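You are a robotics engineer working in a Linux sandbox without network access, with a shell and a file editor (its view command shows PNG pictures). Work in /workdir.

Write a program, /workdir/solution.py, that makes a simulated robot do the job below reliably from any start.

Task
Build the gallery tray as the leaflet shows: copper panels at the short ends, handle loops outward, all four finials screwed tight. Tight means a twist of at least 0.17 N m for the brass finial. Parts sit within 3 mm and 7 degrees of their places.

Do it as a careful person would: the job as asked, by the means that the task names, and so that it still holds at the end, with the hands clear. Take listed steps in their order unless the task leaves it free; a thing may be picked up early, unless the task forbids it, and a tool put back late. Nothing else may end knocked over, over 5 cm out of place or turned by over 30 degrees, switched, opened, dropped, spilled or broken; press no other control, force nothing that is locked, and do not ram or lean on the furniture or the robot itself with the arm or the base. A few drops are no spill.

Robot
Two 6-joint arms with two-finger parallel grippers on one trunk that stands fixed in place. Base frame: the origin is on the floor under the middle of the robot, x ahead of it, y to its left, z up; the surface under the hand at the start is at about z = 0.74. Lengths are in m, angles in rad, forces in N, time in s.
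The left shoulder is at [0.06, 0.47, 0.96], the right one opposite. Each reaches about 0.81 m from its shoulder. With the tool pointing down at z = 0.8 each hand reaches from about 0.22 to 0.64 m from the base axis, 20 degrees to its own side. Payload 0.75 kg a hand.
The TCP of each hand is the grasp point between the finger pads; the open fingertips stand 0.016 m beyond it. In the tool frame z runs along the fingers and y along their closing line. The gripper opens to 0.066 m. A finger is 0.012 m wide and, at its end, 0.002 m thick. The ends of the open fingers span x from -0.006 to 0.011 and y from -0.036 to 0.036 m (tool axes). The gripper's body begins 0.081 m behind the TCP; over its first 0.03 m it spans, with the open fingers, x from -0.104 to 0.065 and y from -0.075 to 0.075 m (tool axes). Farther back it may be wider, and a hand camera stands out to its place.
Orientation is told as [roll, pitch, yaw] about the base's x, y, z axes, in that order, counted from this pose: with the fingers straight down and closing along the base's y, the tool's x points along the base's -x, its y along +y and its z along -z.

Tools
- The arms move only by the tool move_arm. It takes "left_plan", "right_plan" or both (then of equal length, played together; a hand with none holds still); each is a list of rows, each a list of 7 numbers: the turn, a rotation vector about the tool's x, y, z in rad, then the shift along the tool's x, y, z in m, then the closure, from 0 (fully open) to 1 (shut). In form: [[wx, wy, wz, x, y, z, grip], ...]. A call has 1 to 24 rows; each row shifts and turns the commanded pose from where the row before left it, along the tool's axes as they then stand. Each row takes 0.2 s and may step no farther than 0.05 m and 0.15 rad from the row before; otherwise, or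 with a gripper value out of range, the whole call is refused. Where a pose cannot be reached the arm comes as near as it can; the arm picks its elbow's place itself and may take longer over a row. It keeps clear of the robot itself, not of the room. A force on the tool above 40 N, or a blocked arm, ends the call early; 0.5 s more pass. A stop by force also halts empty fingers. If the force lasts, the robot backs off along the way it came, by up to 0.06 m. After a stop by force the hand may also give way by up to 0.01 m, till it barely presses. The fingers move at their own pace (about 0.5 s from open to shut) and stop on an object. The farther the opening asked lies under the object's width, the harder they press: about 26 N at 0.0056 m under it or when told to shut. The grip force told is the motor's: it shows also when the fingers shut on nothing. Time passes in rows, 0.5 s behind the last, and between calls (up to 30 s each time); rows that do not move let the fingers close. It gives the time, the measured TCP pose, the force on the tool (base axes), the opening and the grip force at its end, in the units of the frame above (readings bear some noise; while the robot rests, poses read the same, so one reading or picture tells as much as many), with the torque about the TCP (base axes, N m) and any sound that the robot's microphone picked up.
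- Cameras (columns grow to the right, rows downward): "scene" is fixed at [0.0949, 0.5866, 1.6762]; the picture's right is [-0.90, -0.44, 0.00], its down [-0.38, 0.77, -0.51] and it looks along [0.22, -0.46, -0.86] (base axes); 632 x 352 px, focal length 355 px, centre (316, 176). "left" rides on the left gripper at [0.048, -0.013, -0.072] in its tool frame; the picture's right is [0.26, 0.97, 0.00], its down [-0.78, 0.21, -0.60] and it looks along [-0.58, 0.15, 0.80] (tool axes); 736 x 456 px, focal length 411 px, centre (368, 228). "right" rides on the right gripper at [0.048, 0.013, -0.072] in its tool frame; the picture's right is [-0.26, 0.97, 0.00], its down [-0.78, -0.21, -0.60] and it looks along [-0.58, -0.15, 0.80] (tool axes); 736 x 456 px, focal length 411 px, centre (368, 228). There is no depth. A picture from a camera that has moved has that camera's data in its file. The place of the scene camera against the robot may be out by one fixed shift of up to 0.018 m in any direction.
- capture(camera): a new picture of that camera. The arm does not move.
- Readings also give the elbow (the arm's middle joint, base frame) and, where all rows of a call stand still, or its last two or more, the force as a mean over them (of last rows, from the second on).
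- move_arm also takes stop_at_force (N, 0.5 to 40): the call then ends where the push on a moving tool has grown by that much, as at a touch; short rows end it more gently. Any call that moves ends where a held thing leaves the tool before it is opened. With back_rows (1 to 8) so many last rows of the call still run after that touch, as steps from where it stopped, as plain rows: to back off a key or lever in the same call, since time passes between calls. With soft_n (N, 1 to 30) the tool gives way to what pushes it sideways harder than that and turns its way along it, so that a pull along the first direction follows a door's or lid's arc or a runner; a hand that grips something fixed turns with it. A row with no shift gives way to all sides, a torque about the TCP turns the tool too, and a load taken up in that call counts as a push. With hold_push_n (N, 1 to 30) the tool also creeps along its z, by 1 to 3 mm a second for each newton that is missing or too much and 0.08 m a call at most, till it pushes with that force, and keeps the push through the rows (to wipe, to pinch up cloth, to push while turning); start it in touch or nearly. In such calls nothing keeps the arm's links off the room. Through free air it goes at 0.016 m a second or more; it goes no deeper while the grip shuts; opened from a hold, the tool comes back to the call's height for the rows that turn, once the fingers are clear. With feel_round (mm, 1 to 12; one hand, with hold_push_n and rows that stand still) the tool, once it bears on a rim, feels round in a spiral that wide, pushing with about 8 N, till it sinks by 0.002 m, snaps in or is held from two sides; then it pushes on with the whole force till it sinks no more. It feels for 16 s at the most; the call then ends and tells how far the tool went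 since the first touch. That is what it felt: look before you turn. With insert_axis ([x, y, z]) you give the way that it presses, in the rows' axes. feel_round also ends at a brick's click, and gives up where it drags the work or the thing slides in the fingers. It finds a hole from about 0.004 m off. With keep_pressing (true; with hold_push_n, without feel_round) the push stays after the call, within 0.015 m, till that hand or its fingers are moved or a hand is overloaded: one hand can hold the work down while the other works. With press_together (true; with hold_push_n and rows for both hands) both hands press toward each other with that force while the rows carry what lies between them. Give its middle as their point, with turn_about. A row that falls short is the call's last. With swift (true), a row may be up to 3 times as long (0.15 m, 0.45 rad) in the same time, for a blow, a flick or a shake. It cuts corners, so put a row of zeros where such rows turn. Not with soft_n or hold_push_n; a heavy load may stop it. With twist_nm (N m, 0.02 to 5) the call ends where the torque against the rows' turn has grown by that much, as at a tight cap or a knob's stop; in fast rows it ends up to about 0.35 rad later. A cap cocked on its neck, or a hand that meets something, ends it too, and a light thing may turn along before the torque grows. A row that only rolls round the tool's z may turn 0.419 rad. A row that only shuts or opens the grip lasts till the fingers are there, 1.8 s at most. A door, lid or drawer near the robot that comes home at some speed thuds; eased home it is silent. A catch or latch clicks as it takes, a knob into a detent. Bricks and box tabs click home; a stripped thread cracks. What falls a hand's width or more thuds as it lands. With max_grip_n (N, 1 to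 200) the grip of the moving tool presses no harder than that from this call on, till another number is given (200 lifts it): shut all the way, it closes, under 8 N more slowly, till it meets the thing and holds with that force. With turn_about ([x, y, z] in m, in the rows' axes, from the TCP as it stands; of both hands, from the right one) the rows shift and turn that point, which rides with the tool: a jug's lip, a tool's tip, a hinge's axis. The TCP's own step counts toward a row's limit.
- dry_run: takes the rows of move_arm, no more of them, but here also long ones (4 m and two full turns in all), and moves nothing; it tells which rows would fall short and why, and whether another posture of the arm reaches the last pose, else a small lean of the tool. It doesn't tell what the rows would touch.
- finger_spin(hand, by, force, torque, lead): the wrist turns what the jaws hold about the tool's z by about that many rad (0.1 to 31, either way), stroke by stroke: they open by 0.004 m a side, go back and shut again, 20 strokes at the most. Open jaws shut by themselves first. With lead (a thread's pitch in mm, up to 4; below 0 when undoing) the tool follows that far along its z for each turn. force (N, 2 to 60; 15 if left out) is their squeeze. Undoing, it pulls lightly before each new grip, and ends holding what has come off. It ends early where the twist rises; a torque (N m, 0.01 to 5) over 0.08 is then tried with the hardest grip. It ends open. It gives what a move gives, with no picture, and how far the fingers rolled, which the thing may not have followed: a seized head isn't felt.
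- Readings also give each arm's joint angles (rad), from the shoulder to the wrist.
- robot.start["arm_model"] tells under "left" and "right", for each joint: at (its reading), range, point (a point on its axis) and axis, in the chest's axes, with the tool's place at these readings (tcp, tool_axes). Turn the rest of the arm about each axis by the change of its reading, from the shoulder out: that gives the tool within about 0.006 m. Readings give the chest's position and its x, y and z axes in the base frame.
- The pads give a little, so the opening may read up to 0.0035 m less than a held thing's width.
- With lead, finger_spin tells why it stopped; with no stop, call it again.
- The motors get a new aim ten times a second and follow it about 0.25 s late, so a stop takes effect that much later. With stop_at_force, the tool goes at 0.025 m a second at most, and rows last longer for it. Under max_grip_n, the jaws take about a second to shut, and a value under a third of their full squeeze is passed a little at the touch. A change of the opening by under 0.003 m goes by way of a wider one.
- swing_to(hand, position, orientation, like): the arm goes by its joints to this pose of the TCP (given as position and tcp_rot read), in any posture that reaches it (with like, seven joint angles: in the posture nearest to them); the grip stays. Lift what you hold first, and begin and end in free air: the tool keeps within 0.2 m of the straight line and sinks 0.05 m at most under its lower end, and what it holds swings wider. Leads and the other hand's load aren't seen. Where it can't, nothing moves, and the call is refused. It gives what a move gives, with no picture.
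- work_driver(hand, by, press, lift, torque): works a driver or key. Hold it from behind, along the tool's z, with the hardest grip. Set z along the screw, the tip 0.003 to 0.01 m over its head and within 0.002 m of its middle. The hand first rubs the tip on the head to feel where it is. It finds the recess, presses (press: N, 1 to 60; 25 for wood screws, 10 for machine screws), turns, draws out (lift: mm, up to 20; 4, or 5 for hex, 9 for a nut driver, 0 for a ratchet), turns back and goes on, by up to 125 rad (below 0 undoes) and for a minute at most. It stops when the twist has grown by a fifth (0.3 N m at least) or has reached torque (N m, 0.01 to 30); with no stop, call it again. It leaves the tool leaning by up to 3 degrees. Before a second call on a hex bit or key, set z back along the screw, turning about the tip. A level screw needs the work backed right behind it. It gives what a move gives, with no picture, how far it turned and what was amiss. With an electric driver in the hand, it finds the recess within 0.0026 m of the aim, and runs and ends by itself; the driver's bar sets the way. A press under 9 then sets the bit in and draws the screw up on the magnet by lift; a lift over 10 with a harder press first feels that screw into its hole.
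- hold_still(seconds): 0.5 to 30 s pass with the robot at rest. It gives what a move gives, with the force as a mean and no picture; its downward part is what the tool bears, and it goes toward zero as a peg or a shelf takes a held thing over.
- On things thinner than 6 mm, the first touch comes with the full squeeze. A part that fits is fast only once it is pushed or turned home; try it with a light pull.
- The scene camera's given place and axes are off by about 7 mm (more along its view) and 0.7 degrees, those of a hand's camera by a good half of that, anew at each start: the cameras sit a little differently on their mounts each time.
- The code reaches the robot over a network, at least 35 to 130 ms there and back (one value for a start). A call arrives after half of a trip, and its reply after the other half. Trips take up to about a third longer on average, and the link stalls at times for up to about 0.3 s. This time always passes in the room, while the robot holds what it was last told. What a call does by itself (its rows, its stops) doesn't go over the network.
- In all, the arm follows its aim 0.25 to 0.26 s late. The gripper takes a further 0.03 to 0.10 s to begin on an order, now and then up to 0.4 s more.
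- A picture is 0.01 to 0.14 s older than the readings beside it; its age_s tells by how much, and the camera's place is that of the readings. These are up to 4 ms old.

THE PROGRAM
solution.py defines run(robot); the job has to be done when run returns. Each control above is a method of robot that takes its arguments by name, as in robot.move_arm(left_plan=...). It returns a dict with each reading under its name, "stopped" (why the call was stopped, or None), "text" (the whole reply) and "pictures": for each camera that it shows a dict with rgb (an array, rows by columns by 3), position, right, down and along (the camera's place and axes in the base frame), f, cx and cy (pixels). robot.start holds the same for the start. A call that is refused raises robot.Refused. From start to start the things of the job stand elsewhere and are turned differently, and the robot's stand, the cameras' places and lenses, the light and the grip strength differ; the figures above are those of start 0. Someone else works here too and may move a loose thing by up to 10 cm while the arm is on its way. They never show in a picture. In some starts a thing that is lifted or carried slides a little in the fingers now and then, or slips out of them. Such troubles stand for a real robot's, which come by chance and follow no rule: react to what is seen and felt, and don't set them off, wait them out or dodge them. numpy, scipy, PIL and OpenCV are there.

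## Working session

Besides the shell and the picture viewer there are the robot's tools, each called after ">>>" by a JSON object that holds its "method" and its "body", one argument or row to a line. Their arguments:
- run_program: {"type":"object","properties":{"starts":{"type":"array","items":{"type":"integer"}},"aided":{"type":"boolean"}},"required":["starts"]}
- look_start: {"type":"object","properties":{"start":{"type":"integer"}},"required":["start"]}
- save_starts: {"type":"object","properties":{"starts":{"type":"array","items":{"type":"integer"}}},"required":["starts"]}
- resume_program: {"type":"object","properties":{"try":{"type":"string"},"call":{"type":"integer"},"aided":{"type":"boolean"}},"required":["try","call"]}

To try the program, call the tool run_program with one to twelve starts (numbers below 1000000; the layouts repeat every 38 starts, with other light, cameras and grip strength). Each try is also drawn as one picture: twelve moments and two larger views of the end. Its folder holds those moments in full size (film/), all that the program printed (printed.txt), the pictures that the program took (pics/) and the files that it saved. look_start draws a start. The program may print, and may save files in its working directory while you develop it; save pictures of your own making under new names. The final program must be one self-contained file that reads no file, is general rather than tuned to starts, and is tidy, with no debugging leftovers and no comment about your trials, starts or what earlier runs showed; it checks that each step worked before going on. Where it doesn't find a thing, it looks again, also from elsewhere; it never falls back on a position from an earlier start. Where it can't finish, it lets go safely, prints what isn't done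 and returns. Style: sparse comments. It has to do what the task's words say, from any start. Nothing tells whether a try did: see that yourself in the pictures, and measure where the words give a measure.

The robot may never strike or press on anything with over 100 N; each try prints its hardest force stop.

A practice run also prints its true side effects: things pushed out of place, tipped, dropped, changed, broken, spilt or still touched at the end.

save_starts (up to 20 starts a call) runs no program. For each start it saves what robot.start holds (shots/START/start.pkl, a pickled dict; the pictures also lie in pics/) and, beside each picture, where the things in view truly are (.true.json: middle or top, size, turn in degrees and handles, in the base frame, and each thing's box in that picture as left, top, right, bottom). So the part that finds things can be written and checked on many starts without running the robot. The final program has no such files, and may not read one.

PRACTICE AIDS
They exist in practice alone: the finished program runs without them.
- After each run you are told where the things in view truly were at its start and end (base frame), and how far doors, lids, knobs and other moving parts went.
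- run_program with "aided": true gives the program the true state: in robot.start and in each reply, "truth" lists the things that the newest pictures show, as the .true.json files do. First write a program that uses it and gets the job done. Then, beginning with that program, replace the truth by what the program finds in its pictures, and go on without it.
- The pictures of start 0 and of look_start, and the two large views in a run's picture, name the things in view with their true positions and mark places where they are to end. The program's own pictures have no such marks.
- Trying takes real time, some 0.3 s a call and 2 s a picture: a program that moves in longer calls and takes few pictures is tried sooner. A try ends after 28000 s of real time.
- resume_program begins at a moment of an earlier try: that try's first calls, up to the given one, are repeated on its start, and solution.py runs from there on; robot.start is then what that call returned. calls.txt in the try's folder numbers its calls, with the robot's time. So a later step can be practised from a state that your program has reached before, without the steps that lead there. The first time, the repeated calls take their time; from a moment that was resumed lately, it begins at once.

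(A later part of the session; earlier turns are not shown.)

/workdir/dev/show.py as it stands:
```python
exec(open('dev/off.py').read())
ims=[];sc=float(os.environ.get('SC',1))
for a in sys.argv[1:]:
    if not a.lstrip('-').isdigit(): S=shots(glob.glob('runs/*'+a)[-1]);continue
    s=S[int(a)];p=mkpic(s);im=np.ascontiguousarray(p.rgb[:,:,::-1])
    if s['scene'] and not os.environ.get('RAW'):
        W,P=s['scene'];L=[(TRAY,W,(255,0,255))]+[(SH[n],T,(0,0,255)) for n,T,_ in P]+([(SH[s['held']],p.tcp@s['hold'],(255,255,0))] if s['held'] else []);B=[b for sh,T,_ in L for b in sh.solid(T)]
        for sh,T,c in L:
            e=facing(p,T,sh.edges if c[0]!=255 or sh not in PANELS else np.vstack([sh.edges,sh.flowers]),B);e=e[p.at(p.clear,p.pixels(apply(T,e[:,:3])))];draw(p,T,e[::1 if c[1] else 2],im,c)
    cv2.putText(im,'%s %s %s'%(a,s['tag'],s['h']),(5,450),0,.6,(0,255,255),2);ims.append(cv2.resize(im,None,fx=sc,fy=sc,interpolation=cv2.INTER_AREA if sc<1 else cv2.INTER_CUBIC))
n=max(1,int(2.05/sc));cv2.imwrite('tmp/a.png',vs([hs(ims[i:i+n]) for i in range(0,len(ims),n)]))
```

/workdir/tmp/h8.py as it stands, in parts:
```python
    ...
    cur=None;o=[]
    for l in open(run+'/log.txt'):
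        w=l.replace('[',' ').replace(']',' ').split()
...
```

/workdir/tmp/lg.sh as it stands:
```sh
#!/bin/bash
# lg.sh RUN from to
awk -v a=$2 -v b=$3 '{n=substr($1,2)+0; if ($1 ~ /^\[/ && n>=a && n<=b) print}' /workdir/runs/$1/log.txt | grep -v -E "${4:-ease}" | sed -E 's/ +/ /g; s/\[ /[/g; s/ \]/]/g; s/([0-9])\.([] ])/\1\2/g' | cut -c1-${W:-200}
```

```bash
cd /workdir; grep -H "reply" runs/018*/log.txt runs/019*/log.txt runs/020*/log.txt | grep -v -E "twist|left the tool|torque against" | sed -E 's/runs\///; s/\/log.txt//' | cut -c1-330 | awk '{k=$1 $6 $7 $8 $9 $10; c[k]++; if(c[k]<=2)print}' | head -50
```

```text
018_start1:    raise Failed(self.reply["stopped"] or f"the {self.name} arm fell short")
018_start1:    raise Failed(self.reply["stopped"] or f"the {self.name} arm fell short")
018_start13:[910 1457s p247]   reply move_arm {'stopped': 'stopped in row 6 (right hand): the torque grew by the amount asked; the commanded pose is now the measured one', 'stopped in row 6 (right hand)': 'the torque grew by the amount asked; the commanded pose is now the measured one'}
018_start13:[968 1533s p255]   reply move_arm {'stopped': 'stopped in row 7 (right hand): the torque grew by the amount asked; the commanded pose is now the measured one', 'stopped in row 7 (right hand)': 'the torque grew by the amount asked; the commanded pose is now the measured one'}
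018_start13:[1079 1710s p272]   reply move_arm {'stopped': 'stopped in row 5 (left hand): the torque grew by the amount asked; the commanded pose is now the measured one', 'stopped in row 5 (left hand)': 'the torque grew by the amount asked; the commanded pose is now the measured one'}
018_start13:[1184 1892s p290]   reply move_arm {'stopped': 'stopped in row 5 (left hand): the torque grew by the amount asked; the commanded pose is now the measured one', 'stopped in row 5 (left hand)': 'the torque grew by the amount asked; the commanded pose is now the measured one'}
018_start15:[780 1378s p174]   reply move_arm {'stopped': 'stopped in row 9 (right hand): the torque grew by the amount asked; the commanded pose is now the measured one', 'stopped in row 9 (right hand)': 'the torque grew by the amount asked; the commanded pose is now the measured one'}
018_start15:[865 1539s p187]   reply move_arm {'stopped': 'stopped in row 10 (right hand): the torque grew by the amount asked; the commanded pose is now the measured one', 'stopped in row 10 (right hand)': 'the torque grew by the amount asked; the commanded pose is now the measured one'}
018_start15:[988 1765s p209]   reply move_arm {'stopped': 'stopped in row 6 (left hand): the torque grew by the amount asked; the commanded pose is now the measured one', 'stopped in row 6 (left hand)': 'the torque grew by the amount asked; the commanded pose is now the measured one'}
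018_start20:[676 1077s p152]   reply move_arm {'left hand out of reach, approached as far as the arm can': 'row 5 (row 5: joint 2 at its end (1 is at the shoulder); short by 0.01 m and 0.017 rad)'}
018_start20:[850 1369s p185]   reply move_arm {'stopped': 'stopped in row 9 (right hand): the torque grew by the amount asked; the commanded pose is now the measured one', 'stopped in row 9 (right hand)': 'the torque grew by the amount asked; the commanded pose is now the measured one'}
018_start20:[933 1503s p198]   reply move_arm {'stopped': 'stopped in row 10 (right hand): the torque grew by the amount asked; the commanded pose is now the measured one', 'stopped in row 10 (right hand)': 'the torque grew by the amount asked; the commanded pose is now the measured one'}
018_start20:[1018 1649s p213]   reply move_arm {'stopped': 'stopped in row 15 (left hand): the torque grew by the amount asked; the commanded pose is now the measured one', 'stopped in row 15 (left hand)': 'the torque grew by the amount asked; the commanded pose is now the measured one'}
018_start20:[1130 1837s p230]   reply move_arm {'stopped': 'stopped in row 6 (left hand): the torque grew by the amount asked; the commanded pose is now the measured one', 'stopped in row 6 (left hand)': 'the torque grew by the amount asked; the commanded pose is now the measured one'}
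018_start3:[44 86s p19]   reply move_arm {'right hand out of reach, approached as far as the arm can': "row 14 (row 14: the arm would meet the robot's body; short by 0.006 m and 0.0 rad)"}
018_start3:[87 139s p40]   reply move_arm {'left hand out of reach, approached as far as the arm can': "row 7 (row 7: the arm would meet the robot's body; short by 0.009 m and 0.105 rad)"}
018_start6:[684 1137s p163]   reply move_arm {'stopped': 'stopped in row 11 (right hand): the torque grew by the amount asked; the commanded pose is now the measured one', 'stopped in row 11 (right hand)': 'the torque grew by the amount asked; the commanded pose is now the measured one'}
018_start6:[776 1284s p176]   reply move_arm {'stopped': 'stopped in row 8 (right hand): the torque grew by the amount asked; the commanded pose is now the measured one', 'stopped in row 8 (right hand)': 'the torque grew by the amount asked; the commanded pose is now the measured one'}
018_start6:[849 1408s p189]   reply move_arm {'stopped': 'stopped in row 15 (left hand): the torque grew by the amount asked; the commanded pose is now the measured one', 'stopped in row 15 (left hand)': 'the torque grew by the amount asked; the commanded pose is now the measured one'}
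018_start6:[960 1592s p206]   reply move_arm {'stopped': 'stopped in row 6 (left hand): the torque grew by the amount asked; the commanded pose is now the measured one', 'stopped in row 6 (left hand)': 'the torque grew by the amount asked; the commanded pose is now the measured one'}
018_start8:[694 1105s p158]   reply move_arm {'stopped': 'stopped in row 10 (right hand): the torque grew by the amount asked; the commanded pose is now the measured one', 'stopped in row 10 (right hand)': 'the torque grew by the amount asked; the commanded pose is now the measured one'}
018_start8:[787 1242s p171]   reply move_arm {'stopped': 'stopped in row 11 (right hand): the torque grew by the amount asked; the commanded pose is now the measured one', 'stopped in row 11 (right hand)': 'the torque grew by the amount asked; the commanded pose is now the measured one'}
018_start8:[895 1424s p191]   reply move_arm {'stopped': 'stopped in row 7 (left hand): the torque grew by the amount asked; the commanded pose is now the measured one', 'stopped in row 7 (left hand)': 'the torque grew by the amount asked; the commanded pose is now the measured one'}
020_start1001:[704 1078s p176]   reply move_arm {'stopped': 'stopped in row 9 (right hand): the torque grew by the amount asked; the commanded pose is now the measured one', 'stopped in row 9 (right hand)': 'the torque grew by the amount asked; the commanded pose is now the measured one'}
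020_start1003:[480 742s p128]   reply move_arm {'heard': 'thud'}
020_start1003:[528 815s p140]   reply move_arm {'heard': 'thud'}
020_start1007:[477 716s p128]   reply move_arm {'heard': 'thud'}
020_start1007:[523 783s p140]   reply move_arm {'heard': 'thud'}
020_start1007:[546 817s p146]   reply move_arm {'heard': 'thud'}
020_start1009:[488 770s p135]   reply move_arm {'heard': 'thud'}
020_start1009:[605 945s p165]   reply move_arm {'heard': 'thud'}
020_start107:[675 1049s p159]   reply move_arm {'stopped': 'stopped in row 10 (right hand): the torque grew by the amount asked; the commanded pose is now the measured one', 'stopped in row 10 (right hand)': 'the torque grew by the amount asked; the commanded pose is now the measured one'}
020_start107:[765 1190s p172]   reply move_arm {'stopped': 'stopped in row 8 (right hand): the torque grew by the amount asked; the commanded pose is now the measured one', 'stopped in row 8 (right hand)': 'the torque grew by the amount asked; the commanded pose is now the measured one'}
020_start107:[890 1391s p191]   reply move_arm {'stopped': 'stopped in row 7 (left hand): the torque grew by the amount asked; the commanded pose is now the measured one', 'stopped in row 7 (left hand)': 'the torque grew by the amount asked; the commanded pose is now the measured one'}
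020_start107:[1040 1671s p220]   reply move_arm {'stopped': 'stopped in row 6 (left hand): the torque grew by the amount asked; the commanded pose is now the measured one', 'stopped in row 6 (left hand)': 'the torque grew by the amount asked; the commanded pose is now the measured one'}
020_start19:[649 1001s p151]   reply move_arm {'stopped': 'stopped in row 11 (right hand): the torque grew by the amount asked; the commanded pose is now the measured one', 'stopped in row 11 (right hand)': 'the torque grew by the amount asked; the commanded pose is now the measured one'}
020_start19:[735 1133s p164]   reply move_arm {'stopped': 'stopped in row 10 (right hand): the torque grew by the amount asked; the commanded pose is now the measured one', 'stopped in row 10 (right hand)': 'the torque grew by the amount asked; the commanded pose is now the measured one'}
020_start19:[838 1305s p180]   reply move_arm {'stopped': 'stopped in row 6 (left hand): the torque grew by the amount asked; the commanded pose is now the measured one', 'stopped in row 6 (left hand)': 'the torque grew by the amount asked; the commanded pose is now the measured one'}
020_start19:[957 1510s p202]   reply move_arm {'stopped': 'stopped in row 6 (left hand): the torque grew by the amount asked; the commanded pose is now the measured one', 'stopped in row 6 (left hand)': 'the torque grew by the amount asked; the commanded pose is now the measured one'}
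020_start77:[824 1254s p180]   reply move_arm {'stopped': 'stopped in row 10 (right hand): the torque grew by the amount asked; the commanded pose is now the measured one', 'stopped in row 10 (right hand)': 'the torque grew by the amount asked; the commanded pose is now the measured one'}
020_start77:[908 1390s p193]   reply move_arm {'stopped': 'stopped in row 10 (right hand): the torque grew by the amount asked; the commanded pose is now the measured one', 'stopped in row 10 (right hand)': 'the torque grew by the amount asked; the commanded pose is now the measured one'}
020_start77:[924 1406s p194]   reply move_arm {'right hand out of reach, approached as far as the arm can': "row 1 (row 1: the arm can't take that pose from this posture; short by 0.0 m and 0.052 rad)"}
020_start77:[1017 1569s p209]   reply move_arm {'stopped': 'stopped in row 7 (left hand): the torque grew by the amount asked; the commanded pose is now the measured one', 'stopped in row 7 (left hand)': 'the torque grew by the amount asked; the commanded pose is now the measured one'}
020_start77:[1127 1748s p225]   reply move_arm {'stopped': 'stopped in row 6 (left hand): the torque grew by the amount asked; the commanded pose is now the measured one', 'stopped in row 6 (left hand)': 'the torque grew by the amount asked; the commanded pose is now the measured one'}
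020_start79:[44 80s p19]   reply move_arm {'right hand out of reach, approached as far as the arm can': "row 14 (row 14: the arm would meet the robot's body; short by 0.005 m and 0.0 rad)"}
020_start98:[87 130s p40]   reply move_arm {'left hand out of reach, approached as far as the arm can': "row 4 (row 4: the arm would meet the robot's body; short by 0.003 m and 0.0 rad)"}
020_start98:[299 500s p101]   reply move_arm {'left hand out of reach, approached as far as the arm can': "row 2 (row 2: the arm would meet the robot's body; short by 0.012 m and 0.0 rad)"}
020_start98:[310 513s p103]   reply move_arm {'left hand out of reach, approached as far as the arm can': "row 2 (row 2: the arm would meet the robot's body; short by 0.014 m and 0.0 rad)"}
020_start98:[321 527s p105]   reply move_arm {'left hand out of reach, approached as far as the arm can': "row 2 (row 2: the arm would meet the robot's body; short by 0.017 m and 0.0 rad)"}
020_start98:[328 536s p106]   reply move_arm {'left hand out of reach, approached as far as the arm can': "row 2 (row 2: the arm would meet the robot's body; short by 0.014 m and 0.0 rad)"}
```

```bash
cd /workdir; W=170 tmp/lg.sh 020_start98 344 394 "ease|tray|sink" | head -30; echo; W=170 tmp/lg.sh 020_start20 366 441 "ease|tray|sink" | head -24; echo; for r in runs/020_start{19,77,107,81,79,1001,1003}; do grep -h " load" $r/log.txt | grep -v -E "load [0-9.]+ \[" ; done | sed -E 's/\[|\]/ /g' | awk '{print $5,$6,$7,$8,$9,$10,$11,$12}' > tmp/loads.txt; python3 -c "
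import numpy as np
np.set_printoptions(precision=2,suppress=True)
A=np.loadtxt('tmp/loads.txt');print(len(A));print(np.percentile(np.abs(A),[5,25,50,75,90,95,99],axis=0))"
```

```text
[344 554s p109] gap 19.5 [2.1 4.3 -0.4 2.1 -0.5 1.7]
[347 559s p110] load 34 0.557 [-0.6 -42 4.9 -0.6 0.1 0.1] [9 45 7.8 0.5 0.2 0.6]
[350 561s p111] load 37 0.607 [-0 -43.9 0.7 -0.4 -0 -0.3] [8.9 40.5 7.6 0.4 0.2 0.6]
[352 567s p111] thread 65 -1.83 [0 0.3] [-1.3 0.1 21.2]
[356 571s p112] load 39 0.65 [-0.3 -18.9 1.3 0 0 -0.4] [8.8 38.4 7.7 0.3 0.2 0.6]
[358 576s p112] thread 65 -1.18 [0.7 -0.3] [-0.9 -1.3 19.1]
[362 580s p113] load 38 0.633 [-0 -14.2 -0.7 -0 -0 -0.2] [8.8 37.3 7.7 0.3 0.2 0.6]
[364 586s p113] thread 65 -1.22 [-0.3 1.1] [-0.8 1.6 18.5]
[368 589s p114] load 40 0.667 [-0.9 -7.3 0.2 -0 -0 -0.2] [8.6 36 7.7 0.3 0.2 0.6]
[370 595s p114] thread 65 -1.4 [1.5 1.4] [-1.5 1.6 14.7]
[373 597s p115] load 41 0.683 [-0.2 -1.3 0.4 0.2 0 -0.2] [8.6 35.7 7.7 0.3 0.2 0.6]
[376 600s p116] load 39 0.65 [-0.1 -5.5 -0.6 -0.1 0 -0] [8.6 35.4 7.7 0.3 0.2 0.6]
[378 606s p116] thread 65 -1.3 [1 1.1] [-2.3 2.7 22.9]
[382 609s p117] load 42 0.7 [-0 -2.8 -1.8 0.1 0 -0.1] [8.5 36.7 7.7 0.3 0.2 0.6]
[384 615s p117] thread 65 -1.22 [1.3 0.8] [-0.6 -1.2 21.2]
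[388 618s p118] load 40 0.678 [-0 -6.7 -0.9 -0 0 -0.1] [8.5 35.7 7.7 0.3 0.2 0.7]
[390 624s p118] thread 65 -8.85 [0.8 4.7] [-0.6 3.8 2.7]
[391 629s p118] thread 38 -8.27 [0.5 8.1] [-1.4 6.2 4]
[394 633s p118] seated 0.452 [2.3 13.5] [-1.1 8 3.9]

[366 645s p125] found 1.58 [476.4 -0.3 769.9] 1
[366 645s p125] MOVE post 1.42 left [710.6 370 760] [477.3 -1.2 750.7] 30 -3 
[368 649s p126] part 81 0.73 0.92 [-0 0 22.1 -0.1 -0.1 -0]
[373 654s p127] part 71 0.664 0.92 [-0 0 9.3 -0.1 0.2 -0]
[375 656s p127] at grasp [-0.9 16.2 1.7 5.5 -0 2.8]
[376 657s p127] gap 19.2 [-3.6 9.3 3.4 4 0.2 3.1]
[379 664s p128] load 74 0.718 [3.2 -3.2 0.8 -0.7 -0 -0.2] [4.9 4.9 4.7 0.1 0.1 0.2]
[382 666s p129] load 69 0.67 [-0.8 0.2 -3.7 0.1 0 -0.1] [4.9 5.2 4.7 0.2 0.1 0.3]
[384 672s p129] thread 47.5 -7.93 [-0.1 -1.2] [0.6 0.1 4.1]
[385 676s p129] thread 38 1.43 [0.4 -1.4] [-5.2 8.8 13.1]
[389 680s p130] load 72 0.699 [2.3 13.2 -3.1 -0 0 -0] [4.9 5 4.8 0.1 0.1 0.2]
[391 686s p130] thread 47.5 -7.7 [0.2 -1] [-1.9 2.1 3.5]
[392 690s p130] thread 38 1.53 [0.9 -1.3] [-7.8 10 18.3]
[396 694s p131] load 69 0.67 [2.8 22 -3.1 -0.2 0.1 0.2] [5.2 5 4.9 0.1 0.1 0.2]
[398 699s p131] thread 47.5 -8.2 [0.6 0.4] [-2 3.3 3.3]
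[399 703s p131] thread 38 1.3 [1.1 -0.2] [-7 10.5 15.1]
[403 707s p132] load 72 0.699 [1.5 16.3 -2.2 -0 -0 -0] [5.1 5.1 4.7 0.1 0.1 0.2]
[405 713s p132] thread 47.5 -7.86 [-0.6 -1.6] [-0.2 -0.6 1.7]
[406 717s p132] thread 38 1.48 [0.9 -2.9] [-6.2 6.4 13.2]
[410 721s p133] load 75 0.721 [4.1 21 3.5 -0.1 -0 -0] [5.3 4.8 4.9 0.1 0.1 0.2]
[413 724s p134] load 72 0.692 [-1.7 2.6 -2.9 0 0 -0] [5.3 5 4.7 0.1 0.1 0.2]
[415 729s p134] thread 47.5 -8.03 [0.3 -0] [-2.3 1.5 2.3]
[416 734s p134] thread 38 1.28 [0.7 -1.4] [-6.2 7.6 14.2]
[420 737s p135] load 71 0.683 [0.4 16.1 -2.5 0.1 -0 -0.2] [5.6 4.9 4.7 0.1 0.1 0.2]

156
[[ 27.     0.45   0.1    0.3    0.     0.     0.     0.  ]
 [ 34.     0.59   0.8    1.45   0.2    0.1    0.     0.1 ]
 [ 57.     0.68   1.8    5.3    1.55   0.1    0.1    0.2 ]
 [ 64.     0.77   3.82  13.25   4.33   0.43   0.1    0.5 ]
 [ 72.     0.83   5.55  23.9    6.9    0.75   0.2    0.8 ]
 [ 75.     0.89   7.03  33.7    8.35   1.32   0.3    1.02]
 [ 80.35   0.95   8.65 137.54  12.55   2.     0.54   1.88]]
```

```bash
cd /workdir; export OMP_NUM_THREADS=1; python3 dev/show.py 020_start98 110 111 118 119; W=170 tmp/lg.sh 020_start98 344 360 "ease|sink|load|thread"
```

```text
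[344 554s p109] gap 19.5 [2.1 4.3 -0.4 2.1 -0.5 1.7]
[347 559s p110] tray 188 0.783 [-0.1 0.1 1.7 -0.1 0.1 0.1] [1 0.9 1.3 0.1 0.1 0.2]
[350 561s p111] tray 145 0.751 [-0 0.2 0.3 -0.1 0 0] [1 0.9 1.4 0.1 0.1 0.2]
[356 571s p112] tray 138 0.807 [-0 0.2 0.7 0 -0.1 0.1] [1 0.9 1.4 0.1 0.1 0.3]
```

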